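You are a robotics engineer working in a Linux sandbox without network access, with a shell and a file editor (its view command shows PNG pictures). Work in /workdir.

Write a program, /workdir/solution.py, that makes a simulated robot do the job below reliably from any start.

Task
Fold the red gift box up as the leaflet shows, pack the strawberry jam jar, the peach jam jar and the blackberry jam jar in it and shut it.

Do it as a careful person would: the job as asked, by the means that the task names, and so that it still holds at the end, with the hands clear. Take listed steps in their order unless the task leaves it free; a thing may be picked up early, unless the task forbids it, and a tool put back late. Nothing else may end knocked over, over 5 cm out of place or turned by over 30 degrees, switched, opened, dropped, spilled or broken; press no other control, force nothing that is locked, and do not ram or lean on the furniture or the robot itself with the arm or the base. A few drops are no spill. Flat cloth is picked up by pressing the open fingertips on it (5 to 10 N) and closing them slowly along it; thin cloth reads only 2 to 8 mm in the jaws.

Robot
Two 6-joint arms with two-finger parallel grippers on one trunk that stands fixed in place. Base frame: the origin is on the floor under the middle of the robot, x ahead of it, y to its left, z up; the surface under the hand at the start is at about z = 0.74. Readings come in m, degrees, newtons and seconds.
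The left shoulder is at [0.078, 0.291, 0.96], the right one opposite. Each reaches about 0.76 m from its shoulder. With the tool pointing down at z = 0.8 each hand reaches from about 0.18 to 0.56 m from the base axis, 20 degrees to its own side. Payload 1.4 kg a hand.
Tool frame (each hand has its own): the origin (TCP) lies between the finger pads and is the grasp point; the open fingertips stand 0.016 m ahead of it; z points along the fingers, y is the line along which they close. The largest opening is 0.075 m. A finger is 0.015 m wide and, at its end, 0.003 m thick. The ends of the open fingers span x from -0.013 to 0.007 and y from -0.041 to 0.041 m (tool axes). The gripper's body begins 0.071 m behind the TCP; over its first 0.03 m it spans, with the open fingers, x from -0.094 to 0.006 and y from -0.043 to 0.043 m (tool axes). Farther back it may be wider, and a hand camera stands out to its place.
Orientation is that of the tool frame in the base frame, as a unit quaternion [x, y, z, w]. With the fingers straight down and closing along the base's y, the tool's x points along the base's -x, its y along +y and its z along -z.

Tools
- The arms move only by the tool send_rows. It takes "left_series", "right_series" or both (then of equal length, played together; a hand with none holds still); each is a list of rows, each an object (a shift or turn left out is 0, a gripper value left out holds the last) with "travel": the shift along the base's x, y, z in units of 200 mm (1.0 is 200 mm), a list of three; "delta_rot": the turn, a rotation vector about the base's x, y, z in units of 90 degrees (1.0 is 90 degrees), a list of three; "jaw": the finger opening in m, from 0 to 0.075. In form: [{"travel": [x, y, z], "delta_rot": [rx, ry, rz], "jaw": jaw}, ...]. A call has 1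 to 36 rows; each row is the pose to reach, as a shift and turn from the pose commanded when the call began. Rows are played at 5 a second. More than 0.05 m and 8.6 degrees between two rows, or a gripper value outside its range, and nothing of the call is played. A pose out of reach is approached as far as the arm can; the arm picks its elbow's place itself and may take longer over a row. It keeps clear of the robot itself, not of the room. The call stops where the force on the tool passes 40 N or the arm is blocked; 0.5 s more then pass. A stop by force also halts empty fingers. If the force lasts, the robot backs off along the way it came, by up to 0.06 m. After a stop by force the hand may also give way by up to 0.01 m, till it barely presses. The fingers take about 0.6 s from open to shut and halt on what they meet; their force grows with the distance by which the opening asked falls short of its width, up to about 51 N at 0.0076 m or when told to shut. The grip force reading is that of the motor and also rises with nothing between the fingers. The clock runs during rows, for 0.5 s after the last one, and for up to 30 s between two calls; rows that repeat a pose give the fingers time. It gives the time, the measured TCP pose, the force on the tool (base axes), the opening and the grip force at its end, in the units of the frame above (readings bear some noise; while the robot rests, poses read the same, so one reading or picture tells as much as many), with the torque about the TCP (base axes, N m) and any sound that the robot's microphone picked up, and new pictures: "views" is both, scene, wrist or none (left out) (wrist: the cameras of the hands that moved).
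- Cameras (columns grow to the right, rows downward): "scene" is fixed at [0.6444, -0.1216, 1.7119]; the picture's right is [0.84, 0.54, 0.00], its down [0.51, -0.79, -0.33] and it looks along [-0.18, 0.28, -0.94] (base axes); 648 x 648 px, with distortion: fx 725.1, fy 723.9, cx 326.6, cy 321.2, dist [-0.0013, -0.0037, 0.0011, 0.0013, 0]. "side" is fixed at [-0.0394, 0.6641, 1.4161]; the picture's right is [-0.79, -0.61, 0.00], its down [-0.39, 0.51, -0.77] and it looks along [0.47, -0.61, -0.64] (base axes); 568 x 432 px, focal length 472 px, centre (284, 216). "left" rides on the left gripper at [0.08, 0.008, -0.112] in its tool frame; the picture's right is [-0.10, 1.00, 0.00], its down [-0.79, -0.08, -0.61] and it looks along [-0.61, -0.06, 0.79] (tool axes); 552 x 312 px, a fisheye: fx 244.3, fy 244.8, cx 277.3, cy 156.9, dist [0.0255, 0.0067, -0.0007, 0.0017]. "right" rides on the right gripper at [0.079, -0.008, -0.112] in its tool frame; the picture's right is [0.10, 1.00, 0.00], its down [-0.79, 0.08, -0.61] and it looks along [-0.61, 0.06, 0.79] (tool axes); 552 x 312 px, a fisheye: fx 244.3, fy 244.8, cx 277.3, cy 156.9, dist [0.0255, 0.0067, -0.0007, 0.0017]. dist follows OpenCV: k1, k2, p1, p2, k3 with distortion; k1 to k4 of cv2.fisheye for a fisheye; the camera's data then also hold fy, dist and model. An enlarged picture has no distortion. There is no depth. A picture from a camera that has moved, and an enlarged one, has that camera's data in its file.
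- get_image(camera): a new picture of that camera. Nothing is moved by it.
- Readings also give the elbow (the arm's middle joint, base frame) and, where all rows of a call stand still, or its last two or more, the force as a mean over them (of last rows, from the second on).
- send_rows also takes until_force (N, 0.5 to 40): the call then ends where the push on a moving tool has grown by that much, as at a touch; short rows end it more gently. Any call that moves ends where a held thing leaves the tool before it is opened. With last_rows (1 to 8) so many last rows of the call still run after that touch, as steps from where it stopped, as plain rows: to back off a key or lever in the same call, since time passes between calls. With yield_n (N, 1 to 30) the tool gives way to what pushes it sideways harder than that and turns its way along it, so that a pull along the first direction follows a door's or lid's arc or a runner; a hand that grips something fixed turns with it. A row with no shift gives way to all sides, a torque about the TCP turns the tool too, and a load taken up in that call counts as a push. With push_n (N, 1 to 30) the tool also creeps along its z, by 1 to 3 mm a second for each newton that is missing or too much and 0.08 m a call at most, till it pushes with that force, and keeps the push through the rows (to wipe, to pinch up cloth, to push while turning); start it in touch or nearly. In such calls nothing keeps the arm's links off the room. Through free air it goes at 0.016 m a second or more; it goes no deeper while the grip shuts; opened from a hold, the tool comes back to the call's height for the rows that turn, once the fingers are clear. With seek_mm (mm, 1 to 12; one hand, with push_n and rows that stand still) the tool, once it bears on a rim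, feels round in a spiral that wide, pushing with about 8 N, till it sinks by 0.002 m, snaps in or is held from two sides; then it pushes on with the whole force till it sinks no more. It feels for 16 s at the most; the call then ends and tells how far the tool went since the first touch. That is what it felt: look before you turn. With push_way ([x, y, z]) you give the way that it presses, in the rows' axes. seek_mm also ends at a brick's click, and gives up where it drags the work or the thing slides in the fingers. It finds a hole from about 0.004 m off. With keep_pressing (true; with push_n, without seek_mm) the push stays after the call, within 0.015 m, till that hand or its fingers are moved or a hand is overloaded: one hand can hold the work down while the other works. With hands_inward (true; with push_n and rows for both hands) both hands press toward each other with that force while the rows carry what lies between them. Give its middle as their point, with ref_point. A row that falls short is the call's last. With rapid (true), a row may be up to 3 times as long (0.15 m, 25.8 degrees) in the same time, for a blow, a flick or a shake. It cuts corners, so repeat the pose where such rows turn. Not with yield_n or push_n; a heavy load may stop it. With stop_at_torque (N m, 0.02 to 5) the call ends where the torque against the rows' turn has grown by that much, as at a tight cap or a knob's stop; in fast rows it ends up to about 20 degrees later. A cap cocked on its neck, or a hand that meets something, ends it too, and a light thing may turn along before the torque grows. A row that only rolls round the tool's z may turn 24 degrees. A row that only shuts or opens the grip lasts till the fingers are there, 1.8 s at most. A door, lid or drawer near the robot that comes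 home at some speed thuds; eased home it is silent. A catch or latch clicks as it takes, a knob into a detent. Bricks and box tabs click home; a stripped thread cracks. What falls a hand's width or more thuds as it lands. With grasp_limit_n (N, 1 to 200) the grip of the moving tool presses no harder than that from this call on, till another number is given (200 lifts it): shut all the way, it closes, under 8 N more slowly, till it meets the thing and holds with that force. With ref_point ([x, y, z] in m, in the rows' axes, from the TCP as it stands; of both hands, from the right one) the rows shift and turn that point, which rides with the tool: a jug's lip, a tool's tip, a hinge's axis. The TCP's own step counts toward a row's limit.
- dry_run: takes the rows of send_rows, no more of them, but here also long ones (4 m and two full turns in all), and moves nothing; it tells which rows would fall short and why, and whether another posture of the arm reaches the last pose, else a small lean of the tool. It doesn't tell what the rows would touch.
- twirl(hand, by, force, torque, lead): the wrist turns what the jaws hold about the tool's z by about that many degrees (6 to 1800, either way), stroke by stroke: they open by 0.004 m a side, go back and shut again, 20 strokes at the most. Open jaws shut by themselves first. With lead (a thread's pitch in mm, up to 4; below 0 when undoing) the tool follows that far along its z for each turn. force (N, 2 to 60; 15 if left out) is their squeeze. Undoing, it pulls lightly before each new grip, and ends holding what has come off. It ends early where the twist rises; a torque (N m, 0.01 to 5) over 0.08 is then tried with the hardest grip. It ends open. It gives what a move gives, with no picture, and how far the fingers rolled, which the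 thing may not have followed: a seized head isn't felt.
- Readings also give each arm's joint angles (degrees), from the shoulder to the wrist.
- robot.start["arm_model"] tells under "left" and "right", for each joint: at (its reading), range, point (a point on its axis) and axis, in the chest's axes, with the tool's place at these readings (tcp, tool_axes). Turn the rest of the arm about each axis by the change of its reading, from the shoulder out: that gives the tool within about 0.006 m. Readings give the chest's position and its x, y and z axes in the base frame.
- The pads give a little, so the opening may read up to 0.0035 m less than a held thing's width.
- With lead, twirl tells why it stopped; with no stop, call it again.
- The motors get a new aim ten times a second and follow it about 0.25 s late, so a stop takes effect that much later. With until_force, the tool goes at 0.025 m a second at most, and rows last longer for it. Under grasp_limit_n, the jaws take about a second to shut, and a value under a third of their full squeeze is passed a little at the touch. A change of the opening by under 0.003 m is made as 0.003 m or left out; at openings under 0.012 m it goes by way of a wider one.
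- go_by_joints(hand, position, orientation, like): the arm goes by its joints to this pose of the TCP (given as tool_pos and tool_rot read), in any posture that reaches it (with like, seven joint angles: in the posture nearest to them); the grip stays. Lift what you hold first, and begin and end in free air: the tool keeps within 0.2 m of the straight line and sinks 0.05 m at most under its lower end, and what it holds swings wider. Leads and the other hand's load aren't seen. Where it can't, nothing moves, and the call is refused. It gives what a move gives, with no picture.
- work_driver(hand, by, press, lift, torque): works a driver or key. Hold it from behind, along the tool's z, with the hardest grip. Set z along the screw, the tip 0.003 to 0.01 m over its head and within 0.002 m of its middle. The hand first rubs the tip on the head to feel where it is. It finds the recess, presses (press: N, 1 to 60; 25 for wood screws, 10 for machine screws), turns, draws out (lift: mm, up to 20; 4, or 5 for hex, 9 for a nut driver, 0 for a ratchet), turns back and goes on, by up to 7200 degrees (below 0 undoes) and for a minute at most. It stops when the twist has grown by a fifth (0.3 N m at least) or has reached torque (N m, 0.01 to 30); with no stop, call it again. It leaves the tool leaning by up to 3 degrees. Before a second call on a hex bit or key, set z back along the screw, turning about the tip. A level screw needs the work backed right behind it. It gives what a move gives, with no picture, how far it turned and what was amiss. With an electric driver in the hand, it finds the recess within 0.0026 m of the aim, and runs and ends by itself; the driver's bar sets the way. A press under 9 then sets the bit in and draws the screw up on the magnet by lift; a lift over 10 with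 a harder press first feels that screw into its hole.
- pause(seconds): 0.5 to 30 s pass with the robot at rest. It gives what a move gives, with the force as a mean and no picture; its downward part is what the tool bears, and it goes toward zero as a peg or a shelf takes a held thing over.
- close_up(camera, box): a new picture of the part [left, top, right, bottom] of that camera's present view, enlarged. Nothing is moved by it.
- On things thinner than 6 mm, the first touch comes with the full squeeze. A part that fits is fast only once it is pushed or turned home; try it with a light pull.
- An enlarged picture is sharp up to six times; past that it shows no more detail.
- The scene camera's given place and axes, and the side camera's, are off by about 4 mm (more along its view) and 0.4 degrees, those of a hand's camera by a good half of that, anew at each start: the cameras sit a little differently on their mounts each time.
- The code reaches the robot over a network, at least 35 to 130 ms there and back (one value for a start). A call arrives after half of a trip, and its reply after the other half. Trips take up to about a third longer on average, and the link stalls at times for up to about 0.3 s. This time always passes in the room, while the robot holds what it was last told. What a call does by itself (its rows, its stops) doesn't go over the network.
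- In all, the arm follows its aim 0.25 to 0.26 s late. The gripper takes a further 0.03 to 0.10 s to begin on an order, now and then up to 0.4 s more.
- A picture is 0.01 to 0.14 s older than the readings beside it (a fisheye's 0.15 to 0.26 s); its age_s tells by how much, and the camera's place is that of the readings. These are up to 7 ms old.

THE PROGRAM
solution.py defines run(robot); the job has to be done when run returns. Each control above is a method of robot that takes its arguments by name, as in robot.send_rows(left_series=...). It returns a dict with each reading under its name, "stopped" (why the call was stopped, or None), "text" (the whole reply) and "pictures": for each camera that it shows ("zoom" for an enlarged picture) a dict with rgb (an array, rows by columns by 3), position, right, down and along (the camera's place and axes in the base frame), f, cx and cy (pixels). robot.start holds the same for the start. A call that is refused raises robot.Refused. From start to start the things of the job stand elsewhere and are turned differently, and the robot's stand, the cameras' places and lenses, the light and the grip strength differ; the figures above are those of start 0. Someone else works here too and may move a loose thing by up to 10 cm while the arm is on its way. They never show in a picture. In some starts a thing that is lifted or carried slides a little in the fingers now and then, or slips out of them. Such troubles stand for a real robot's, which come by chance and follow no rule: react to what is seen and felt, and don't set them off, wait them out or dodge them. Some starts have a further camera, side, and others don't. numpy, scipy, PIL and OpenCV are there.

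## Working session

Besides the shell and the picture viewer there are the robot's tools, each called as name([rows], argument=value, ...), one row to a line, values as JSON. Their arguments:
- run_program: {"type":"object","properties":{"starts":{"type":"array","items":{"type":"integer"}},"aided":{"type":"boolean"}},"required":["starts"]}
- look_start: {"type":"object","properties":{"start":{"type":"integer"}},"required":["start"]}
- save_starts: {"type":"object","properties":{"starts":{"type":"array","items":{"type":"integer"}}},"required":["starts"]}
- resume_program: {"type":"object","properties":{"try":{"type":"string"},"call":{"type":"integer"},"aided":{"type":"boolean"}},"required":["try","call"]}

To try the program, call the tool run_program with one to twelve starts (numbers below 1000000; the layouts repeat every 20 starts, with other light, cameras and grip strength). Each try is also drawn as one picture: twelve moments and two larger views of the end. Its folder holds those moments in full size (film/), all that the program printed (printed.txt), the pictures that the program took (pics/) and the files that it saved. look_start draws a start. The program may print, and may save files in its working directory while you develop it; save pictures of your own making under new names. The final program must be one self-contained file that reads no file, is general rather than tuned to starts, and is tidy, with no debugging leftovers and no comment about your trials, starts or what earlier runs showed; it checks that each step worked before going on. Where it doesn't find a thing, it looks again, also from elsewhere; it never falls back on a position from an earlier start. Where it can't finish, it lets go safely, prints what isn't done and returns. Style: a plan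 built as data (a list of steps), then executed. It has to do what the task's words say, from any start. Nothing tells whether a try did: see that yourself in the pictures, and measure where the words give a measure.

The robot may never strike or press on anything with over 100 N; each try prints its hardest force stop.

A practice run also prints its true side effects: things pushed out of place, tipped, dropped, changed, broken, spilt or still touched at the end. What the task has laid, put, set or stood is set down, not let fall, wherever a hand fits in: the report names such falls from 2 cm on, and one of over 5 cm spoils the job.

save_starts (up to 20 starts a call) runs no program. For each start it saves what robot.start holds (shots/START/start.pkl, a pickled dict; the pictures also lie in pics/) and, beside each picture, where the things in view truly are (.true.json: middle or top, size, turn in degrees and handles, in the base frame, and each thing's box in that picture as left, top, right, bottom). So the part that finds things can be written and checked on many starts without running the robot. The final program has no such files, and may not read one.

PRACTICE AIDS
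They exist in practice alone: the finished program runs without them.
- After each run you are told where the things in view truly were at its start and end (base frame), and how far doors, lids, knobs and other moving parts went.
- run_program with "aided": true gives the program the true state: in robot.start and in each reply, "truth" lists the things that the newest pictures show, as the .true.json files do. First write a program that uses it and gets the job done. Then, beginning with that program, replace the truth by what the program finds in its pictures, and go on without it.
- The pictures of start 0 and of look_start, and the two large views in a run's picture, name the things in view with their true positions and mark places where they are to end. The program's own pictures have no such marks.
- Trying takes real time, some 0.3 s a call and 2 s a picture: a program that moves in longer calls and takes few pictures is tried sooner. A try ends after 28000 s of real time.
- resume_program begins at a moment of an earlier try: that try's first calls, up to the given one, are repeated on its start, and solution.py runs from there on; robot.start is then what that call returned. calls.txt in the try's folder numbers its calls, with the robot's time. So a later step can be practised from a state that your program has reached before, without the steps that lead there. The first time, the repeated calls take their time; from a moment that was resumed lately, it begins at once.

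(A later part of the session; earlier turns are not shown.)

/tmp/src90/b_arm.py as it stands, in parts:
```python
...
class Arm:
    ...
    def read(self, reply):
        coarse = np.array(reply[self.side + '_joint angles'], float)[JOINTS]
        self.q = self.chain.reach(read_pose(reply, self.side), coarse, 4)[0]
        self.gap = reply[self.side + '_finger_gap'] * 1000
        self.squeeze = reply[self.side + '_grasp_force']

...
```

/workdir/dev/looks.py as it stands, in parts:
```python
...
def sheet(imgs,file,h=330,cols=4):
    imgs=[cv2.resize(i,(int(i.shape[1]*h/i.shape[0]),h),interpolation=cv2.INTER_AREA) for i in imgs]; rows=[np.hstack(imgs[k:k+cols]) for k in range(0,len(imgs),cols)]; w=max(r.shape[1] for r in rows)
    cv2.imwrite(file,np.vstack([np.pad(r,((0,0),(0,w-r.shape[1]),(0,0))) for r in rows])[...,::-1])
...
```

```bash
cd /workdir; cat src/d_vision.py; ls runs/092_start27/pics | sed -n 1,400p | awk -F_ '$1>=426 && $1<=445' | tr '\n' ' '; cat dev/looks.py; cat dev/aid.py
```

```text
# ---------------------------------------------------------------- pictures

def hues(rgb):
    """How much redder than green, and how much greener than blue."""
    r, g, b = np.moveaxis(rgb, -1, 0)
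    return (r - g) / (r + g + 10), (g - b) / (g + b + 10)


def is_red(rgb):
    warm, yellow = hues(rgb)
    return (warm > 0.27) & (yellow < 0.2) & (rgb[..., 0] > 22)


def is_buff(rgb):
    """The colour of the table, and of the card's cut edges."""
    warm, yellow = hues(rgb)
    return (warm < 0.22) & (yellow > 0.06) & (rgb[..., 1] > 30)


def widened(mask, pixels):
    return cv2.dilate(mask.astype('u1'), np.ones((2 * pixels + 1, 2 * pixels + 1))) > 0


def sample(image, pixels):
    pixels = np.asarray(pixels, 'f4')
    return cv2.remap(image.astype('f4'), pixels[..., 0], pixels[..., 1], cv2.INTER_LINEAR)


class View:
    """A picture and its camera's pose."""

    def __init__(self, picture, T=None):
        self.picture, self.is_on_hand = picture, picture.get('model') == 'fisheye'
        self.T = camera_pose(picture) if T is None else T
        self.rgb = cv2.GaussianBlur(picture['rgb'].astype('f4'), (0, 0), 0.8)
        self.evidence = is_red(self.rgb).astype('f4') - is_buff(self.rgb)
        self.size = np.array(self.evidence.shape[::-1])

    def project(self, points, T=None):
        p, T = self.picture, self.T if T is None else T
        d = (np.reshape(points, (-1, 3)) - T[:3, 3]) @ T[:3, :3]
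        k = p.get('dist')
        if self.is_on_hand:
            r = np.hypot(d[:, 0], d[:, 1]) + 1e-9
            t = np.arctan2(r, d[:, 2])
            xy = d[:, :2] * (t * np.polyval([*k[3::-1], 1], np.minimum(t * t, 2.5)) / r)[:, None]
        else:
            xy = d[:, :2] / np.maximum(d[:, 2:], 1)
            if k is not None:
                x, y = xy.T
                r2 = np.minimum(x * x + y * y, 2)
                g = 1 + r2 * (k[0] + r2 * k[1])
                xy = np.c_[x * g + 2 * k[2] * x * y + k[3] * (r2 + 2 * x * x),
                           y * g + k[2] * (r2 + 2 * y * y) + 2 * k[3] * x * y]
        return (xy * [p['f'], p.get('fy', p['f'])] + [p['cx'], p['cy']]).reshape(*np.shape(points)[:-1], 2)

    def from_above(self, image, xs, ys, z):
        """The image as a map of the level plane at z; index it by [x, y]."""
        gx, gy = np.meshgrid(xs, ys, indexing='ij')
        return sample(image, self.project(np.stack([gx, gy, np.full(gx.shape, z)], -1)))

    def rims(self, placed):
        """The rims on the card's near and far faces, which way round they run, and where its thickness shows."""
        T = np.array(list(placed.values()))[OWNER]
        ends, normal = RIM @ T[:, :3, :3].swapaxes(1, 2) + T[:, None, :3, 3], T[:, :3, 2]
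        sight = self.T[:3, 3] - ends[:, 0]
        side = np.sign((sight * normal).sum(1))
        up = (normal * side[:, None] * CARD / 2)[:, None]
        return ends + up, ends - up, side, (sight * np.cross(ends[:, 1] - ends[:, 0], normal)).sum(1) > 0

    def draw(self, placed):
        """What the camera would see: 1 + a panel's number where that is red, the negative on its cut edges."""
        near, far, _, shows = self.rims(placed)
        quads = np.clip(self.project(np.hstack([near, far[:, ::-1]])) * 8, -2e4, 2e4).round().astype('i4')
        distance = np.bincount(OWNER, norm(near[:, 0] - self.T[:3, 3], axis=1)) / np.bincount(OWNER)
        distance[0] = np.inf
        labels = np.zeros(self.evidence.shape, 'i2')
        for k in np.argsort(-distance).tolist():
            own = OWNER == k
            cv2.fillPoly(labels, quads[own & shows & ~CUT], k + 1, shift=3)
            cv2.fillPoly(labels, quads[own & shows & CUT], -k - 1, shift=3)
            cv2.fillPoly(labels, quads[None, own, 0], k + 1, shift=3)
        return labels

    def likeness(self, placed):
        return self.evidence[self.draw(placed) > 0].sum()

    def borders(self, placed):
        """Where red should end in the picture: the panels, the pieces of rim, and the normals out of the red."""
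        labels, (near, far, side, shows) = self.draw(placed), self.rims(placed)
        which = np.r_[np.flatnonzero(CUT | ~shows), np.flatnonzero(shows)]
        ends = np.vstack([near[CUT | ~shows], far[shows]])
        way = side[which] * np.r_[np.ones((CUT | ~shows).sum()), np.where(CUT[shows], -1, 1)]
        pixels = self.project(ends)
        along = pixels[:, 1] - pixels[:, 0]
        normals = unit(along)[:, ::-1] * [-1, 1] * way[:, None]
        across = (pixels.mean(1)[:, None] + normals[:, None] * np.array([-3, -1.2, 1.5, 2.5])[:, None]).round()
        seen = labels[tuple(np.clip(across, 0, self.size - 1).astype(int).T[::-1])].T
        good = ((seen[:, :2] > 0).all(1) & (seen[:, 2:] <= 0).all(1) & (abs(seen[:, 1:3]).T == OWNER[which] + 1).any(0)
                & (abs(across - self.size / 2) < self.size / 2 - 2).all((1, 2)) & (norm(along, axis=1) > 2))
        return OWNER[which[good]], ends[good], normals[good]

    def find_borders(self, ends, normals, reach, T=None):
        """Look along the normals for where red card ends; tells also where it is found, and where it should be."""
        steps, rows = np.arange(-reach - 3, reach + 3.01, 0.5), np.arange(len(ends))
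        pixels = self.project(ends, T)
        colours = np.mean([sample(self.rgb, (pixels[:, 0] * t + pixels[:, 1] * (1 - t))[:, None]
                                  + normals[:, None] * steps[:, None]) for t in (0.1, 0.3, 0.5, 0.7, 0.9)], axis=0)
        redness, red, buff = colours[..., 0] - colours[..., 1], is_red(colours), is_buff(colours)
        drop = (redness[:, 5:-7] - redness[:, 7:-5]) / (abs(redness[:, :-12]) + 8)
        score = np.where(red[:, 1:-11] & (buff[:, 10:-2] | buff[:, 12:]), drop * (1 - 0.3 * abs(steps[6:-6]) / reach), 0)
        best = np.clip(score.argmax(1), 1, score.shape[1] - 2)
        before, peak, after = (drop[rows, best + k] for k in (-1, 0, 1))
        nudge = 0.25 * (before - after) / np.minimum(before - 2 * peak + after, -1e-6)
        found = (score[rows, best] > 0.08) & (abs(nudge) < 0.8)
        in_sight = (red | buff)[:, len(steps) // 2 + np.array([-5, 5])].all(1)
        return self.project(ends.mean(1), T) + normals * (steps[6 + best] + nudge)[:, None], found, in_sight


def colour_gains(picture):
    """What to multiply a camera's colours by, so that the table shows in its plain colour."""
    view, xs, ys = View(picture), np.arange(250, 600, 5.0), np.arange(-250, 480, 5.0)
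    colours = view.from_above(view.rgb, xs, ys, TABLE).reshape(-1, 3)
    colours = colours[is_buff(colours)]
    table = np.median(colours[colours[:, 1] > np.percentile(colours[:, 1], 30)], axis=0)
    return np.array([1.14, 1, 0.74]) * table[1] / table


def locate_camera(view, B, reaches, spread):
    """The camera's true pose, from the outline of the flat blank at B; also how many edge points agree."""
    x, (_, ends, normals) = np.zeros(6), view.borders(frames(FLAT, B))
    for reach in reaches:
        if len(ends) < 30:
            return view.T, 0
        seen, found, _ = view.find_borders(ends, normals, reach, view.T @ twist(x))
        if found.sum() < 30:
            return view.T, 0

        def misses(x):
            return ((view.project(ends.mean(1), view.T @ twist(x)) - seen) * normals).sum(1)[found]
        x, miss, _ = solve_robustly(misses, x, reach / 5, spread)
    return view.T @ twist(x), int((abs(miss) < 0.6).sum())


def search_box(view, angles, around=None):
    """The rough place (x, y, yaw) of the box with these folds, anywhere on the table or around a place."""
    cell, size = 5, 321
    centre = np.array([400.0, 150.0]) if around is None else around[:2]
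    xs, ys = (c + cell * (np.arange(size) - size // 2) for c in centre)
    evidence = view.from_above(view.evidence, xs, ys, TABLE)
    reach = 70 if around is None else 28
    best = (-np.inf, None)
    for yaw in np.arange(-180, 180, 4.0) if around is None else around[2] + np.arange(-48, 49, 4.0):
        shape = view.from_above(view.draw(frames(angles, on_table(*centre, yaw))) > 0, xs[90:-90], ys[90:-90], TABLE)
        score = cv2.matchTemplate(evidence, shape, cv2.TM_CCORR)[90 - reach:91 + reach, 90 - reach:91 + reach]
        cells = np.unravel_index(score.argmax(), score.shape)
        if score.max() > best[0]:
            best = (score.max(), np.r_[centre + cell * (np.array(cells) - reach), yaw])
    return best[1]


class Fit:
    """The box's place and folds, fitted to pictures.

    doubts gives each fold's spread; former gives what a fold was before it was worked on, as it may still be so.
    """

    def __init__(self, views, place, angles, doubts, former):
        self.views, self.names = views, list(angles)
        self.mean = self.x = np.r_[place, list(angles.values())]
        self.spread = np.r_[12, 12, 6, [doubts[name] for name in angles]]
        one = np.eye(len(self.x))
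        for k in (0, 1, 2, 0, 1):
            self.scan(one[k] * self.spread, [0.15, 0.3, 0.5, 0.75, 1, 1.4])
        self.refine(6, 4)
        undone = np.r_[0, 0, 0, [former.get(name, angle) - angle for name, angle in angles.items()]]
        for root in ('front', 'back', 'outerL', 'outerR'):
            self.scan(undone * [False, False, False, *(root in lineage(name) for name in angles)],
                      np.linspace(0.2, 1, 5), both_ways=False)
        for k in np.flatnonzero(self.spread[3:] > 5) + 3:
            self.scan(one[k] * (self.mean + undone - self.x) * (undone != 0), np.linspace(0.1, 1, 10), both_ways=False)
            self.scan(one[k] * self.spread, [0.3, 0.6, 0.9, 1.3, 1.8])
        self.refine(6, 4, 3)

    def shape(self, x):
        return dict(zip(self.names, x[3:])), on_table(*x[:3])

    def scan(self, way, amounts, both_ways=True):
        """Try changes of the unknowns along a way, and keep the one at which the red areas match best."""
        def worth(x):
            return (sum(view.likeness(frames(*self.shape(x))) for view in self.views)
                    - 90 * np.log1p(((x - self.mean) / self.spread) ** 2).sum())
        if way.any():
            self.x = max(self.x + np.outer([0, *amounts, *(-a for a in amounts if both_ways)], way), key=worth)

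    def refine(self, *reaches):
        """Least squares on the borders of the red; notes the share of them that are found, and what stays in doubt.

        The last three unknowns are a small shift of a hand's camera.
        """
        hangs_on = np.array([[name in lineage(panel) for name in self.names] for panel in PANELS])
        count, spread = len(self.x), np.r_[self.spread, 1, 1, 1]
        for reach in reaches:
            start, (angles, B) = np.r_[self.x, 0, 0, 0], self.shape(self.x)
            placed, rows, in_sight = frames(angles, B), [np.zeros((0, count + 5))], 0
            for view in self.views:
                panels, ends, normals = view.borders(placed)
                if not len(ends):
                    continue
                slack = reach * (1.7 if view.is_on_hand else 1)
                seen, found, visible = view.find_borders(ends, normals, np.round(slack))
                points = ends.mean(1)
                motions = [X + 0 * points, Y + 0 * points, np.cross(Z, points - B[:3, 3]) * np.radians(1)]
                for k, name in enumerate(self.names):
                    T, panel = placed[name], PANELS[name]
                    swing = np.cross(T[:3, :3] @ panel.axis, points - apply(T, panel.crease))
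                    motions.append(swing * np.radians(1) * hangs_on[panels, k, None])
                motions += [axis * view.is_on_hand + 0 * points for axis in (X, Y, Z)]
                u = view.project(points)
                slopes = ((view.project(points + np.array(motions) / 10) - u) * normals).sum(2).T * 10
                rows.append(np.c_[((u - seen) * normals).sum(1), np.full(len(u), slack / 4), slopes][found])
                in_sight += (visible | found).sum()
            miss, scale, slopes = np.split(np.vstack(rows), [1, 2], axis=1)
            mean = np.r_[np.where(abs(self.x - self.mean) < 2 * self.spread, self.mean, self.x), 0, 0, 0]
            x, miss, doubts = solve_robustly(lambda x: miss[:, 0] + slopes @ (x - start), start, scale[:, 0], spread, mean)
            self.x = x[:count]
        self.angles, self.B = self.shape(self.x)
        self.share, self.doubts = len(miss) / max(in_sight, 25), dict(zip(self.names, doubts[3:]))


JAR_WIDTH, JAR_HEIGHT = 42.0, 35.0
LID_HUES = {'strawberry': (-12, 39), 'peach': (41, 88), 'blackberry': (-120, -15)}


def find_lid(view, name, around, reach):
    """The middle of a jar's dotted lid, at the height of the point around and within reach of it; or None."""
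    xs, ys = (c + np.arange(-reach - 26, reach + 27.0) for c in around[:2])
    rgb = view.from_above(view.picture['rgb'], xs, ys, around[2])
    light = cv2.GaussianBlur(np.log(rgb[..., 1:].sum(2) + 20), (0, 0), 1.1)
    xx, yy, xy = (cv2.Sobel(light, -1, *order) / 4 for order in ((2, 0), (0, 2), (1, 1)))
    dots = -(xx + yy) / 2 - 1.5 * np.hypot((xx - yy) / 2, xy) > 0.010
    dotted = cv2.dilate(dots.astype('f4'), cv2.getStructuringElement(cv2.MORPH_ELLIPSE, (5, 5)))
    warm, yellow = hues(cv2.GaussianBlur(rgb, (0, 0), 3))
    hued = (np.digitize(np.degrees(np.arctan2(yellow, warm)), LID_HUES[name]) == 1) & (np.hypot(warm, yellow) > 0.05)
    radius = np.hypot(*np.mgrid[-26:27, -26:27])
    disc, ring = radius < 20, abs(radius - 24) < 2.5
    kernel = disc / disc.sum() - 0.3 * ring / ring.sum()
    score = cv2.matchTemplate(dotted * hued, kernel.astype('f4'), cv2.TM_CCORR)
    if score.max() < 0.5:
        return None
    middle = around + np.r_[np.unravel_index(score.argmax(), score.shape), reach] - reach
    away = unit((middle - view.T[:3, 3]) * [1, 1, 0])
    ways = np.array([rot(Z, angle) @ away for angle in range(-110, 111, 5)])
    trials = middle + np.array(list(product(np.arange(-3, 3.1, 0.5), np.arange(-3, 3.1, 0.5), [0])))
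    inside, outside = (sample(view.rgb, view.project(trials[:, None] + r * ways)) for r in (19.8, 22.2))
    return trials[norm((inside - outside).mean(1), axis=1).argmax()]


430_zoom.json 430_zoom.png 431_right.json 431_right.png # saved looks: load(), outline(), sheet()
import glob,os,pickle
def load(f):
    d=pickle.load(open(f,'rb')); d['V']=[View({**p,'rgb':cv2.imdecode(p['rgb'],1)},T) for p,T in d['views']]; d['name']=f.split('runs/')[-1].replace('_start','s').replace('/look',':')[:-4]; return d
def outline(view,B,ang,img=None,color=(0,255,0),names=None):
    img=view.picture['rgb'].copy() if img is None else img
    for n,T in frames(ang,B).items():
        if names is None or n in names: cv2.polylines(img,[np.clip(view.project(apply(T,polyline([*PANELS[n].outline,PANELS[n].outline[0]],8)))*8,-2e4,2e4).astype('i4')],False,color,1,cv2.LINE_AA,3)
    return img
def ev(view): return np.stack([(view.evidence>0)*255,(view.evidence<0)*200,(view.evidence==0)*120],-1).astype('u1')
def sheet(imgs,file,h=330,cols=4):
    imgs=[cv2.resize(i,(int(i.shape[1]*h/i.shape[0]),h),interpolation=cv2.INTER_AREA) for i in imgs]; rows=[np.hstack(imgs[k:k+cols]) for k in range(0,len(imgs),cols)]; w=max(r.shape[1] for r in rows)
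    cv2.imwrite(file,np.vstack([np.pad(r,((0,0),(0,w-r.shape[1]),(0,0))) for r in rows])[...,::-1])
def pic(f):
    j=json.load(open(f+'.json')); j['rgb']=cv2.imread(f+'.png')[...,::-1].copy(); return j
def marks(view,F,reach=2):
    img=view.picture['rgb'].copy(); panels,ends,normals=view.borders(frames(F.angles,F.B))
    if len(ends):
        seen,found,vis=view.find_borders(ends,normals,round(reach*(1.7 if view.picture.get('model')=='fisheye' else 1))); u=view.project(ends.mean(1)); m=abs(((u-seen)*normals).sum(1))
        for p,f,v,x in zip(u,found,vis,m): cv2.circle(img,tuple(int(c) for c in p.round()),2,(0,255,0) if f and x<1 else (255,255,0) if f else (0,0,255) if v else (255,255,255),-1)
    return img
# ---- development harness: truth instead of pictures, a log of every call, saved states for resuming
import pickle, os, sys, inspect
TN={'front wall':'front','back wall':'back','lid':'lid','tuck flap':'tuck'}
for e,w in (('L','left'),('R','right')):
    TN.update({f'{w} front ear':'front ear'+e,f'{w} back ear':'back ear'+e,f'{w} lid wing':'wing'+e,f'{w} outer wall':'outer'+e,f'{w} wall top':'top'+e,f'{w} inner wall':'inner'+e})
class Spy:
    def __init__(s,robot):
        s.r=robot; s.start=robot.start; s.Refused=robot.Refused; s.n=0; s.ang={}; s.B=None; s.jars={}; s.z=(0,0); s.clock=0; s.job=None; s.log=open('log.txt','w'); s.shown={}; s.k=0; s.step=0; s.D=None; s.fresh={}; s.see(robot.start)
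    def see(s,r):
        s.clock=r.get('clock',s.clock)
        for t in r.get('truth',[]):
            n=t['name']
            if n=='red gift box': s.B0=on_table(t['centre'][0]*1e3,t['centre'][1]*1e3,t['yaw']); s.B=None if s.D is None else s.D@s.B0; s.z=(t['centre'][2]*1e3-741,t['tilt'])
            elif n[13:] in TN: s.ang[TN[n[13:]]]=t['now']; s.fresh[TN[n[13:]]]=s.n
            elif 'jam' in n and s.D is not None: s.jars[n.split()[0]]=(apply(s.D,np.array(t['centre'])*1e3+JAR_HEIGHT/2*Z),t['tilt'])
    def __getattr__(s,name):
        f=getattr(s.r,name)
        def call(**k):
            r=f(**k); s.n+=1; s.see(r); s.last=r
            odd={x:r[x] for x in r if not x.startswith(('left_','right_','chest','arm_m')) and x not in ('text','clock','pictures','truth','stops so far') and 'joints allow' not in x and r[x]}
            if odd: s.say('   !!',str(odd)[:230])
            return r
        return call
    def say(s,*a): print(*a,file=s.log,flush=True)
    def report(s,hands):
        if any(f.function=='calibrate' for f in inspect.stack(0)): return
        job=s.job; st=[f for f in inspect.stack(0)[2:] if f.function not in ('move','play','<module>','run','main','_run_code','_run_module_as_main','swing','grip','perform','_perform','work_through','go')]
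        name='/'.join(f.function for f in st[:2][::-1]); i=lambda v:','.join('%.0f'%x for x in v); out=[f'{s.n} {s.clock:.0f}s {name}']
        B=s.B if s.B is not None else job.B
        if B is not None and job.B is not None:
            for h in hands:
                a=job.arms[h]; out.append(f"{h[0]}({i(apply(inv(B)@a.now,TIP))}) e({i(B[:3,:3].T@(apply(a.now,TIP)-apply(a.aim,TIP)))}) g{a.gap:.1f}"+(f" S{s.last[h+'_grasp_force']:.0f}" if a.gap>a.row.jaw+2 else '')+(f" r({i(B[:3,:3].T@w)})" if abs(w:=turn_of(a.now[:3,:3]@a.aim[:3,:3].T)).max()>2.5 else ''))
            for k,v in s.ang.items():
                if abs(v-s.shown.get(k,0))>0.9: out.append(f'{k.replace(" ","")}={v:.0f}'); s.shown[k]=v
            d=np.r_[place_of(inv(job.B)@B),s.z]
            if abs(d).max()>1.6: out.append('box '+i(d))
            for k,(p,t) in s.jars.items():
                if norm(p-s.shown.get(k,p))>1.5: out.append(f'{k[:5]}({i(apply(inv(B),p))})t{t}')
                if k not in s.shown or norm(p-s.shown[k])>1.5: s.shown[k]=p
        s.say(*out)
def spy_on(job):
    spy=job.robot; spy.job=job
_play=Rig.play
def play(self,plans,*a,**k):
    try: return _play(self,plans,*a,**k)
    finally: self.robot.report(list(plans))
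Rig.play=play
SAVE=True
_Job=Job.__init__
def job_init(s,robot): _Job(s,robot); getattr(robot,"r",robot).job=s
Job.__init__=job_init
_Fit=Fit.__init__
def fit_init(self,views,place,angles,doubts,former): self.given=(place,dict(angles),doubts,former); _Fit(self,views,place,angles,doubts,former); Fit.last=self
Fit.__init__=fit_init
_look=Job.look
def look(job):
    spy=job.robot; n=spy.n
    try: _look(job)
    finally:
        F=Fit.last
        if spy.D is None and job.B is not None: spy.D=job.B@inv(spy.B0); spy.B=job.B
        if spy.B is not None:
            e=place_of(inv(spy.B)@F.B); bad={k:v-spy.ang.get(k,0) for k,v in F.angles.items() if spy.fresh.get(k,0)>n and abs(v-spy.ang.get(k,0))>(12 if k[:3] in ('top','inn') and 'top'+k[-1] in F.angles else 6)}
            odd=bad or abs(e).max()>3 or F.share<.64 or spy.n-n>2
            if odd: spy.say('   LOOK',spy.n,e.round(1),'%.2f'%F.share,*[f'{k}:{spy.ang.get(k,0):.0f}{v:+.0f}' for k,v in bad.items()],'calls',spy.n-n)
            if SAVE and (odd or len(job.angles)>2): pickle.dump(dict(views=[({**v.picture,'rgb':cv2.imencode('.jpg',v.picture['rgb'],[cv2.IMWRITE_JPEG_QUALITY,97,cv2.IMWRITE_JPEG_SAMPLING_FACTOR,cv2.IMWRITE_JPEG_SAMPLING_FACTOR_444])[1]},v.T) for v in F.views],guess=F.given,masks=[np.packbits(v.evidence!=0) for v in F.views],B=spy.B,ang=dict(spy.ang),fresh=[k for k in spy.ang if spy.fresh.get(k,0)>n],jars=dict(spy.jars),step=spy.step),open('look%03d.pkl'%spy.n,'wb'))
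Job.look=look
_find_lid=find_lid
def find_lid(view,name,around,reach):
    p=_find_lid(view,name,around,reach); spy=SPY[0]
    if name in spy.jars: spy.say('   LID',name,reach,view.picture.get('model'),None if p is None else (p-spy.jars[name][0]).round(1))
    return p
SPY=[None]; STOP=[]
class Halt(BaseException): pass
_perform=perform
def perform(job,step):
    spy=job.robot; spy.job=job; SPY[0]=spy
    if any(w in step.what if isinstance(w,str) else w==spy.step for w in STOP): raise Halt
    spy.say('##',spy.step,step.what,job.B is not None and place_of(job.B).round())
    def action(*a):
        try: step.action(*a)
        except Trouble as t:
            import traceback; where='/'.join(f'{f.name}' for f in traceback.extract_tb(t.__traceback__)[1:]); spy.say('TROUBLE',t,where); snap(job,'trouble'); raise
    _perform(job,step._replace(action=action))
    if not is_finished(job,step): spy.say('UNFINISHED',{k:round(v) for k,v in job.angles.items()})
    if spy.step>0 or 'left' in step.what: mark(job)
def go(job,first=0):
    try:
        for k in range(first,len(PLAN)):
            job.robot.step=k
            if left:=work_through(job,PLAN[k]): job.robot.say('GIVE UP'); return give_up(job,left[:1])
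        job.robot.say('FINISHED'); print('finished')
    except Halt: pass
    finally: snap(job,'end',half=130)
def snap(job,name,camera='scene',half=190):
    spy=job.robot; spy.k+=1; v=View(spy.get_image(camera=camera)['pictures'][camera]); rgb=v.picture['rgb']
    if half and job.B is not None:
        u=v.project(apply(job.B,[[0,20,50]]))[0]; w=half*v.picture['f']/norm(v.T[:3,3]-job.B[:3,3]); size=np.array(rgb.shape[1::-1])-1
        rgb=spy.close_up(camera=camera,box=[int(x) for x in (*np.clip(u-w,0,size),*np.clip(u+w,0,size))])['pictures']['zoom']['rgb']
    cv2.imwrite(f'p{spy.n:03d}_{name}_{camera}.png',rgb[...,::-1])
def key(r): return '/workdir/dev/state/n%.1f_%.0f.pkl'%(r['clock'],sum(r['left_joint angles'])+sum(r['right_joint angles']))
def pack(x):
    if isinstance(x,tuple) and hasattr(x,'_fields'): return ('NT',type(x).__name__,[pack(v) for v in x])
    if isinstance(x,dict): return {k:pack(v) for k,v in x.items()}
    return [pack(v) for v in x] if isinstance(x,list) else x
def unpack(x):
    if isinstance(x,tuple) and len(x)==3 and isinstance(x[0],str) and x[0]=='NT': return globals()[x[1]](*list(map(unpack,x[2]))[:len(globals()[x[1]]._fields)])
    if isinstance(x,dict): return {k:unpack(v) for k,v in x.items()}
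    return [unpack(v) for v in x] if isinstance(x,list) else x
def mark(job,name=''):
    spy=job.robot; r=spy.pause(seconds=0.5)
    arms={h:{**a.__dict__,'chain':a.chain.__dict__} for h,a in job.arms.items()}
    d=dict(job={k:v for k,v in job.__dict__.items() if k not in ('robot','rig','room','arms','so_far_so_good')},room=job.room.__dict__,arms=arms,rig={k:v for k,v in job.rig.__dict__.items() if k not in ('robot','arms')},spy={k:getattr(spy,k) for k in 'n ang B B0 D jars shown step'.split()})
    pickle.dump(pack(d),open(key(r),'wb')); spy.say('MARK',name,spy.n,r['clock'])
def restore(robot,file=None):
    spy=Spy(robot); d=unpack(pickle.load(open(file or key(robot.start),'rb'))); spy.__dict__.update(d['spy'])
    spy.start=pickle.load(open('/workdir/shots/10/start.pkl','rb')); job=Job(spy); job.__dict__.update(d['job']); job.room.__dict__.update(d['room']); job.rig.__dict__.update(d['rig'])
    for h,a in job.arms.items():
        x=d['arms'][h]; a.chain.__dict__.update(x.pop('chain')); a.__dict__.update(x); a.__dict__.setdefault('squeeze',0)
    spy.job=job; SPY[0]=spy; job.so_far_so_good=lambda:True; return job
```

```bash
cd /workdir; ls runs/092_start27/ | tr '\n' ' '; ls runs/092_start27/pics | tr '\n' ' ' | cut -c1-1500; cat dev/pre.py; cat src/k_pack.py
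```

```text
calls.txt film film.png log.txt look211.pkl look215.pkl look231.pkl look235.pkl look251.pkl look256.pkl look264.pkl look269.pkl look273.pkl look278.pkl look282.pkl look299.pkl look305.pkl look310.pkl look320.pkl look325.pkl look329.pkl look334.pkl look338.pkl look353.pkl look361.pkl look368.pkl look388.pkl look415.pkl look418.pkl look444.pkl look462.pkl look480.pkl look498.pkl look503.pkl look522.pkl look540.pkl look558.pkl look576.pkl look581.pkl look600.pkl look618.pkl look636.pkl look654.pkl look659.pkl look678.pkl look696.pkl look714.pkl look732.pkl look737.pkl look756.pkl look774.pkl look792.pkl look810.pkl look815.pkl look822.pkl p500_trouble_scene.png p578_trouble_scene.png p656_trouble_scene.png p734_trouble_scene.png p812_trouble_scene.png p825_end_scene.png pics printed.txt solution.py 000_left.json 000_left.png 000_right.json 000_right.png 000_scene.json 000_scene.png 000_side.json 000_side.png 001_scene.json 001_scene.png 003_scene.json 003_scene.png 004_zoom.json 004_zoom.png 005_zoom.json 005_zoom.png 006_scene.json 006_scene.png 007_zoom.json 007_zoom.png 008_scene.json 008_scene.png 009_zoom.json 009_zoom.png 010_scene.json 010_scene.png 011_zoom.json 011_zoom.png 012_scene.json 012_scene.png 015_right.json 015_right.png 017_right.json 017_right.png 020_right.json 020_right.png 022_right.json 022_right.png 025_right.json 025_right.png 027_right.json 027_right.png 030_right.json 030_right.png 032_right.json 032_right.png 035_zoom.json 035_zoom.png 038_left.json 038_left.png 040_left.json 040_left.png 043_left.json 043_left.png 045_left.json 045_left.png 048_left.json 048_left.png 050_left.json 050_left.png 053_left.json 053_left.png 055_left.json 055_left.png 058_zoom.json 058_zoom.png 062_zoom.json 062_zoom.png 063_left.json 063_left.png 069_zoom.json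 069_zoom.png 070_left.json 070_left.png 073_zoom.json 073_zoom.png 074_left.json 074_left.png 081_zoom.json 081_zoom.png 082_left.json 082_left.png 085_zoom.json 085_zoom.png 086_left.json 086_left.png 092_zoom.json 092_zoom.png 093_left.json 093_left.png 095_zoom.json 095_zoom.png 096_left.json 096_left.png 102_zoom.json 102_zoom.png 103_left.json 103_left.png 106_zoom.json 106_zoom.png 107_left.json 107_left.png 112_zoom.json 112_zoom.png 113_left.json 113_left.png 116_zoom.json 116_zoom.png 117_left.j
import pickle,glob,time,sys,json,os
exec(''.join(open(f).read() for f in sorted(glob.glob('/workdir/src/[a-y]_*.py')))); exec(open('/workdir/dev/looks.py').read())
np.set_printoptions(precision=1,suppress=True,linewidth=200)
def things(k,cam='scene'): return {t['name']:t for f in glob.glob(f'/workdir/shots/{k}/pics/*{cam}.true.json') for t in json.load(open(f))['things']}
# ---------------------------------------------------------------- the jars

Taken = namedtuple('Taken', 'name tilt grasp')
SLOTS = {'strawberry': 46, 'peach': 0, 'blackberry': -46}
JAR_WEIGHT = np.array([0, 0, 1.0, 0, 0, 0])
JAR_GRIP = np.array([-6, 0, 8.0])       # the point of the tool that goes 5 mm under the middle of a jar's lid


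def on_jar(top, toward, tilt, jaw, roll=0):
    return at(top - 5 * Z, rot(toward, roll) @ lean(toward, tilt, -toward), JAR_GRIP, jaw=jaw)


def into_box(x, y, tilt, jaw=None):
    """The way down to a place in the box.  The hand leans to the front, so as to pass under the tuck flap."""
    return [on_jar(np.array([x, side, CARD + JAR_HEIGHT + up]), -X, tilt, jaw, -7)
            for side, up in ((-40, 80), (-10, 70), (-8, 38), (y - 3, 18), (y, 0))]


def is_packed(job, name):
    """Whether a jar stands about in its slot, clear of where the wings and the tuck flap will go."""
    if name not in job.packed:
        return False
    x, y, _ = job.packed[name]
    return abs(x - SLOTS[name]) < 14 and abs(x) < 55.5 and -16 < y < 20


def is_taken(job, name):
    return is_packed(job, name) or bool(job.jar) and job.jar.name == name and job.arms['right'].gap > 30


def way_to_jar(job, name, top):
    """The tilt, and the aims down to a jar, that leave the right hand most room both there and in the box."""
    def way(azimuth, tilt, roll):
        return [raised(on_jar(top, heading(azimuth), tilt, 58, roll), up) for up in (55, 8, 0)]

    def worth(azimuth, tilt, roll):
        room = min(job.ease('right', [raised(aim, 9) for aim in way(azimuth, tilt, roll)[:2]]), setting[tilt], 14)
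        return room - 0.1 * abs(tilt - 20) - 0.02 * abs(azimuth - 50) - 0.5 * abs(roll)
    slot, (x, y, _) = SLOTS[name], apply(inv(job.B), top)
    setting = {tilt: job.ease('right', [placed(job.B, aim) for aim in into_box(slot, 0, tilt)[::4]])
               for tilt in range(15, 36 if slot == 0 else 31, 5)}
    if abs(x) < 82 and abs(y) < 45:
        tilt = 30 if x < -20 else 20
        return tilt, [placed(job.B, aim) for aim in into_box(x, np.clip(y, -6, 4), tilt, 54)]
    choice = max(product(range(-60, 151, 15), setting, (0, 10)), key=lambda choice: worth(*choice))
    return choice[1], way(*choice)


def take_jar(job, name):
    """Go to where a jar was seen, look again from there, take it by its lid and lift it."""
    hand = 'right'
    arm, job.jar = job.arms[hand], None
    arm.cargo = arm.cargo[:0]
    job.let_go(hand)
    for _ in range(4):
        if name not in job.packed and name not in job.room.jars:
            job.look_for_jar(name)
        top = job.forget_jar(name)
        tilt, way = way_to_jar(job, name, top)
        job.note_jar(name, top)
        job.travel(hand, way[0])
        job.forget_jar(name)
        seen = find_lid(job.view(hand), name, top, 120)
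        if seen is not None:
            job.note_jar(name, seen)
            if norm(seen - top) < 9:
                break
    else:
        raise Trouble(f'the {name} jam jar does not stay put')
    way = [placed(shift(0.7 * (seen - top)), aim) for aim in way]
    job.rig.move(hand, way[1:], speed=12)
    job.rig.settle(hand)
    job.forget_jar(name)
    job.pinch(hand, 30, 36, 45)
    job.jar = Taken(name, tilt, way[-1]._replace(jaw=None))
    arm.cargo = apply(inv(arm.now), [seen + JAR_WIDTH / 2 * heading(a) - JAR_HEIGHT * Z for a in range(0, 360, 30)])
    job.rig.move(hand, [Aim(aim.T, JAR_WEIGHT) for aim in way[-2::-1]], speed=15, rest=0)


def drop_off(job, way):
    """Let go of a jar that stands, and go back the way that led down."""
    arm, job.jar = job.arms['right'], None
    arm.cargo = arm.cargo[:0]
    job.rig.grip('right', 47.5)
    job.rig.move('right', [raised(Aim(arm.now), 16), *way[-3::-1]], speed=14)


def set_jar(job, name):
    """Stand the jar that is in the fingers in its slot, and see that it is there."""
    hand, tilt = 'right', job.jar.tilt
    x = max(min([SLOTS[name], *(top[0] - 45 for top in job.packed.values() if top[0] > SLOTS[name])]), -49)
    way = into_box(x, 0, tilt)
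    job.park('left')
    job.approach(hand, way[0])
    aside = [Aim(aim.T, JAR_WEIGHT) for aim in into_box(x - 4 * bool(job.packed), 0, tilt)]
    job.move(hand, aside[:3], speed=12)
    expect(job.arms[hand].gap > 30, f'the {name} jam jar slipped out of the fingers')
    job.move(hand, [aside[3], placed(shift(0, 0, 6), aside[4]), raised(way[4], 1)], speed=6)
    drop_off(job, [placed(job.B, aim) for aim in way])
    job.look()
    view = job.view(hand)
    for other in {name, *job.packed}:
        top = find_lid(view, other, apply(job.B, (0, 0, CARD + JAR_HEIGHT)), 75)
        if top is not None:
            job.note_jar(other, top)
    expect(name in job.packed, f'the {name} jam jar is not seen in the box')


def put_back(job):
    """Stand a jar that is still in the fingers where it was taken from."""
    if job.jar and job.arms['right'].gap > 30:
        way = [raised(job.jar.grasp, up) for up in (60, 8, -3)]
        job.travel('right', way[0])
        job.rig.move('right', way[1:], speed=8)
        drop_off(job, way)


# ---------------------------------------------------------------- the lid

EDGES = {-1: Pinch('tuck', -72, 30, lean(X, 58, -X)), 1: Pinch('tuck', 74, 24, lean(-X, 90, X))}


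def lid_shape(lid, tuck):
    return {'back': 90, 'lid': lid, 'tuck': tuck}


def hold_tuck(job, e):
    """Pinch the tuck flap from one side, and hold the lid steady and the box down by it."""
    hand = HAND_AT[e]
    if job.holding(hand) != 'tuck':
        EDGES[e].take(job, hand)
        job.move(hand, [EDGES[e].aim(job.angles, 6)], grasp_limit_n=200)


def on_wing(e, angles, wing, gap, push=0, reach=33):
    """The front fingertip on a wing's outside, reach from its crease; the other finger is behind the lid."""
    T = frames({**angles, 'wing' + END[e]: wing})['wing' + END[e]]
    R = rot(X, slope_of('lid', angles) - 90) @ lean(-e * X, 60, e * X)
    point = fingertip(R, -Y, gap + np.interp(wing, [40, 140], [7, 0]), -6)
    return at(apply(T, (e * (79.4 + reach), 156.4, 0)), R, point, push * T[:3, 2], gap)


def before_wing(e, angles):
    start = angles.get('wing' + END[e], 0)
    return on_wing(e, angles, start - 20, 46) if start > 20 else placed(shift(0, 15, 0), on_wing(e, angles, 0, 46))


def fold_wing(job, e):
    """Sweep a wing right over, so that it springs back square, while the other hand holds the lid."""
    hand, name = HAND_AT[e], 'wing' + END[e]
    hold_tuck(job, -e)
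    job.approach(hand, backed(before_wing(e, job.angles), 45))
    job.move(hand, [before_wing(e, job.angles)], rest=0)
    start, job.angles[name] = job.angles.get(name, 0), 93
    job.move(hand, [on_wing(e, job.angles, wing, np.interp(wing, [90, 120, 160], [46, 36, 17]),
                            np.interp(wing, [0, 60, 100, 130], [0, 2, 2, 0]))
                    for wing in range(0, 161, 20) if wing > start - 20], speed=7)
    way_out = [on_wing(e, job.angles, wing, gap) for wing, gap in ((160, 20), (130, 38), (100, 48), (70, 48))]
    job.holds[hand] = Hold('wing', [*way_out, backed(way_out[-1], 50)])
    job.move(hand, [on_wing(e, job.angles, 172, 7)._replace(jaw=0)], speed=9, rest=3, grasp_limit_n=12)
    job.let_go(hand)


def lid_axes(roll):
    return rot(X, roll) @ lean(X, 35, -X)


def wedged(lid, tuck, roll, down=0, back=0, slack=0, reach=38):
    """The front fingertip on the tuck flap's outside, reach from its crease, and the back one on the lid's."""
    F, R = frames(lid_shape(lid, tuck)), lid_axes(roll)
    spot, normal = apply(F['tuck'], (0, 194.6 + reach, 0)), F['lid'][:3, 2]
    gap = (apply(F['lid'], (0, 194.6, 0)) - spot) @ normal / (rot(X, roll) @ Y @ normal) + slack
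    return at(spot, R, fingertip(R, -Y, gap, 6), back * Y - down * Z, gap)


def on_lid(lid, roll, gap, down=0, reach=36):
    """The back fingertip on the lid, reach from its end."""
    R = lid_axes(roll)
    spot = apply(frames(lid_shape(lid, 0))['lid'], (0, 194.6 - reach, 0))
    return at(spot, R, fingertip(R, Y, gap, 6), -down * Z, gap)


def bend_tuck(job):
    """Turn the tuck flap square by its edge; keep hold of it."""
    hand, edge, end = 'right', EDGES[1], np.array([10, 98])
    hold_tuck(job, 1)
    start = np.array([job.angles['lid'], job.angles['tuck']])
    job.angles.update(lid_shape(*end))
    free = edge.aim(job.angles, off=-5, jaw=14)
    job.holds[hand] = Hold('tuck', [free, backed(free, 45)], {'tuck': 50})
    job.move(hand, [edge.aim(lid_shape(*shape), 5) for shape in np.linspace(start, end, 12)], spin=4)
    expect(job.arms[hand].gap > 1.2, 'the tuck flap slipped out of the fingers')


def shut_lid(job):
    """Take lid and tuck flap as a wedge, swing them down until the flap is behind the front wall, and press home."""
    def over(**how):
        return wedged(job.angles['lid'], job.angles['tuck'], -12, **how)
    hand = 'left'
    bend_tuck(job)
    job.approach(hand, raised(backed(over(slack=22), 20), 25))
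    job.holds[hand] = Hold('nothing')
    job.move(hand, [raised(over(slack=22), 8)], speed=10)
    job.rig.settle(hand)
    job.move(hand, [over(slack=22, down=2), over(down=5)], speed=5)
    job.let_go('right')
    job.angles.update(lid_shape(25, 70))
    for aims in ([wedged(16, 110, -10, 6.5), wedged(24, 121, -4, 7), wedged(32, 129, 3, 7, 0.5)],
                 [wedged(44, 129, 15, 5.5, 1), wedged(55, 129, 27, 5, 1.2), wedged(62, 122, 26, 5, 1.2, reach=36)],
                 [on_lid(70, 12, 50, 5), on_lid(78, 0, 56, 7)],
                 [on_lid(89, -8, 56, 10), on_lid(89, -18, 56, 8)]):
        job.move(hand, aims, speed=4, spin=3)
        expect(norm(apply(job.tool(hand), TIP) - apply(aims[-1].T, TIP)) < 18, 'something is in the way of the lid')
    job.move(hand, [on_lid(89, -18, 28, 8)], speed=4, rest=0)
    press_home(job)


def press_home(job):
    """Press on the lid's front edge, lift the hand, and see from the box's end whether the lid stays shut."""
    hand = 'left'
    job.holds[hand] = Hold('nothing')
    job.move(hand, [on_lid(90, 0, 28, 8), on_lid(90, 3, 28, 14)], speed=4, rest=4)
    expect(job.arms[hand].gap < 32, 'the lid is caught between the fingers')
    job.holds[hand] = Hold('nothing', [on_lid(90, 0, 28), raised(on_lid(90, 0, 28), 90)], lid_shape(90, 89))
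    job.seen.update(lid=55, tuck=50)
    stand_by(job, -1)
    job.look()


def press_lid(job):
    """Press a lid whose flap is in but that stands ajar."""
    job.approach('left', raised(on_lid(job.angles['lid'], -10, 28), 50))
    job.move('left', [on_lid(job.angles['lid'], -10, 28), on_lid(89, -5, 28, 9)], speed=6, rest=0)
    press_home(job)


def is_tucked(job):
    return job.angles['lid'] > 60 and job.angles['lid'] + job.angles['tuck'] > 158


def is_shut(job):
    return job.angles['lid'] > 84


def finish(job):
    """Take the hands away, and see that the box stands shut."""
    for hand in HANDS:
        job.let_go(hand)
    for hand in HANDS:
        job.park(hand)
    job.look()
```

View /workdir/runs/092_start27/pics/430_zoom.png

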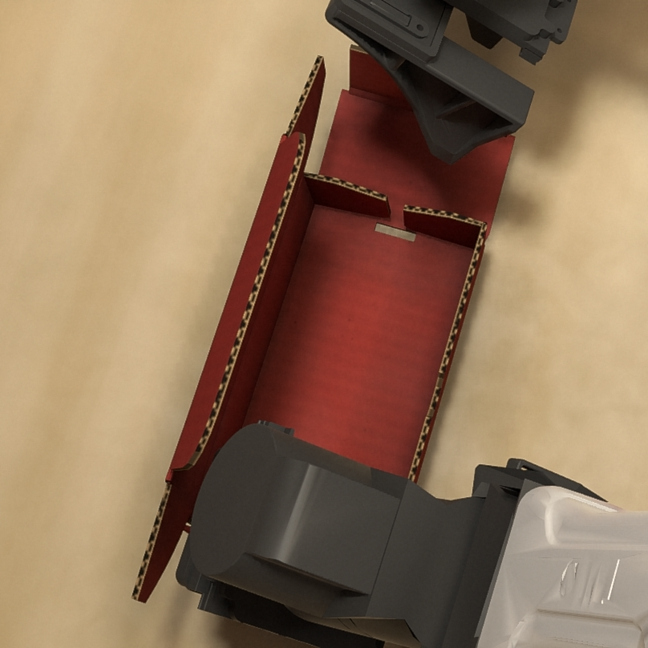

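View /workdir/runs/092_start27/pics/431_right.png

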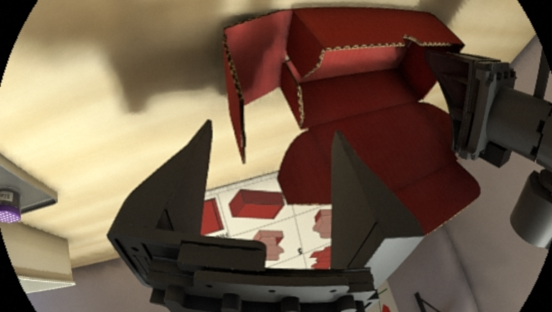

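```bash
cd /workdir; sed -n 425,447p runs/092_start27/calls.txt | cut -c1-200; ls runs/092_start27/pics/*.png | sed 's/.*\///' | tr '\n' ' ' | tail -c 2600
```

```text
425 792.1 s send_rows
426 793.2 s pause
427 796.5 s send_rows
428 796.6 s close_up
429 796.7 s get_image
430 797.0 s get_image
431 797.2 s close_up
432 797.3 s get_image
433 802.2 s send_rows
434 802.3 s get_image
435 802.5 s close_up
436 802.6 s get_image
437 807.6 s send_rows
438 807.7 s get_image
439 807.9 s close_up
440 808.0 s get_image
441 812.1 s send_rows
442 812.2 s get_image
443 812.4 s close_up
444 812.5 s get_image
445 816.7 s send_rows
446 816.8 s close_up
447 816.9 s get_image
ight.png 619_right.png 620_zoom.png 621_right.png 622_scene.png 623_zoom.png 625_zoom.png 626_right.png 629_zoom.png 630_right.png 631_scene.png 632_zoom.png 633_right.png 635_left.png 636_zoom.png 637_right.png 639_scene.png 640_zoom.png 641_right.png 643_right.png 644_zoom.png 645_right.png 647_zoom.png 648_right.png 649_scene.png 650_zoom.png 651_right.png 653_left.png 654_zoom.png 655_right.png 657_scene.png 658_zoom.png 659_right.png 661_right.png 662_zoom.png 663_right.png 665_zoom.png 666_right.png 667_scene.png 668_zoom.png 669_right.png 671_left.png 672_zoom.png 673_right.png 675_scene.png 676_zoom.png 677_right.png 679_right.png 680_zoom.png 681_right.png 683_zoom.png 684_right.png 685_scene.png 686_zoom.png 687_right.png 689_left.png 690_zoom.png 691_right.png 693_scene.png 694_zoom.png 695_right.png 697_right.png 698_zoom.png 699_right.png 700_scene.png 701_zoom.png 703_zoom.png 704_right.png 707_zoom.png 708_right.png 709_scene.png 710_zoom.png 711_right.png 713_left.png 714_zoom.png 715_right.png 717_scene.png 718_zoom.png 719_right.png 721_right.png 722_zoom.png 723_right.png 725_zoom.png 726_right.png 727_scene.png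 728_zoom.png 729_right.png 731_left.png 732_zoom.png 733_right.png 735_scene.png 736_zoom.png 737_right.png 739_right.png 740_zoom.png 741_right.png 743_zoom.png 744_right.png 745_scene.png 746_zoom.png 747_right.png 749_left.png 750_zoom.png 751_right.png 753_scene.png 754_zoom.png 755_right.png 757_right.png 758_zoom.png 759_right.png 761_zoom.png 762_right.png 763_scene.png 764_zoom.png 765_right.png 767_left.png 768_zoom.png 769_right.png 771_scene.png 772_zoom.png 773_right.png 775_right.png 776_zoom.png 777_right.png 778_scene.png 779_zoom.png 781_zoom.png 782_right.png 785_zoom.png 786_right.png 787_scene.png 788_zoom.png 789_right.png 791_left.png 792_zoom.png 793_right.png 795_scene.png 796_zoom.png 797_right.png 799_right.png 800_zoom.png 801_right.png 803_zoom.png 804_right.png 805_scene.png 806_zoom.png 807_right.png 809_left.png 810_zoom.png 811_right.png 813_scene.png 814_zoom.png 815_right.png 817_right.png 818_zoom.png 819_right.png 821_zoom.png 822_right.png 823_scene.png 824_zoom.png 825_right.png 827_left.png 828_zoom.png 829_right.png 831_scene.png 832_zoom.png 833_right.png 835_right.png 836_zoom.png 837_right.png 839_zoom.png 840_right.png 841_scene.png 842_zoom.png 843_right.png 845_left.png 846_zoom.png 847_right.png 849_scene.png 850_zoom.png 851_right.png 853_right.png 854_zoom.png 855_right.png 856_scene.png 857_zoom.png 859_zoom.png 860_right.png 866_zoom.png 867_right.png 869_scene.png 870_zoom.png 
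```

```bash
cd /workdir; ls runs/092_start27/pics/*.png | sed 's/.*\///' | awk -F_ '$1>=455 && $1<=495' | tr '\n' ' '; cat > /tmp/s.py <<'E'
exec(open('/workdir/dev/pre.py').read())
fs=sorted(glob.glob('/workdir/runs/092_start27/pics/*.png')); fs=[f for f in fs if 466<=int(f.split('/')[-1][:3])<=480]
print([f.split('/')[-1] for f in fs])
sheet([cv2.imread(f)[...,::-1] for f in fs[:8]],'/tmp/a.png',h=330,cols=3)
E
python3 /tmp/s.py
```

```text
459_zoom.png 460_right.png 462_zoom.png 463_right.png 466_right.png 473_zoom.png 474_right.png 475_scene.png 476_zoom.png 477_right.png 479_left.png 480_zoom.png 481_right.png 483_scene.png 484_zoom.png 485_right.png 487_right.png 488_zoom.png 489_right.png 491_zoom.png 492_right.png 493_scene.png 494_zoom.png 495_right.png ['466_right.png', '473_zoom.png', '474_right.png', '475_scene.png', '476_zoom.png', '477_right.png', '479_left.png', '480_zoom.png']
```

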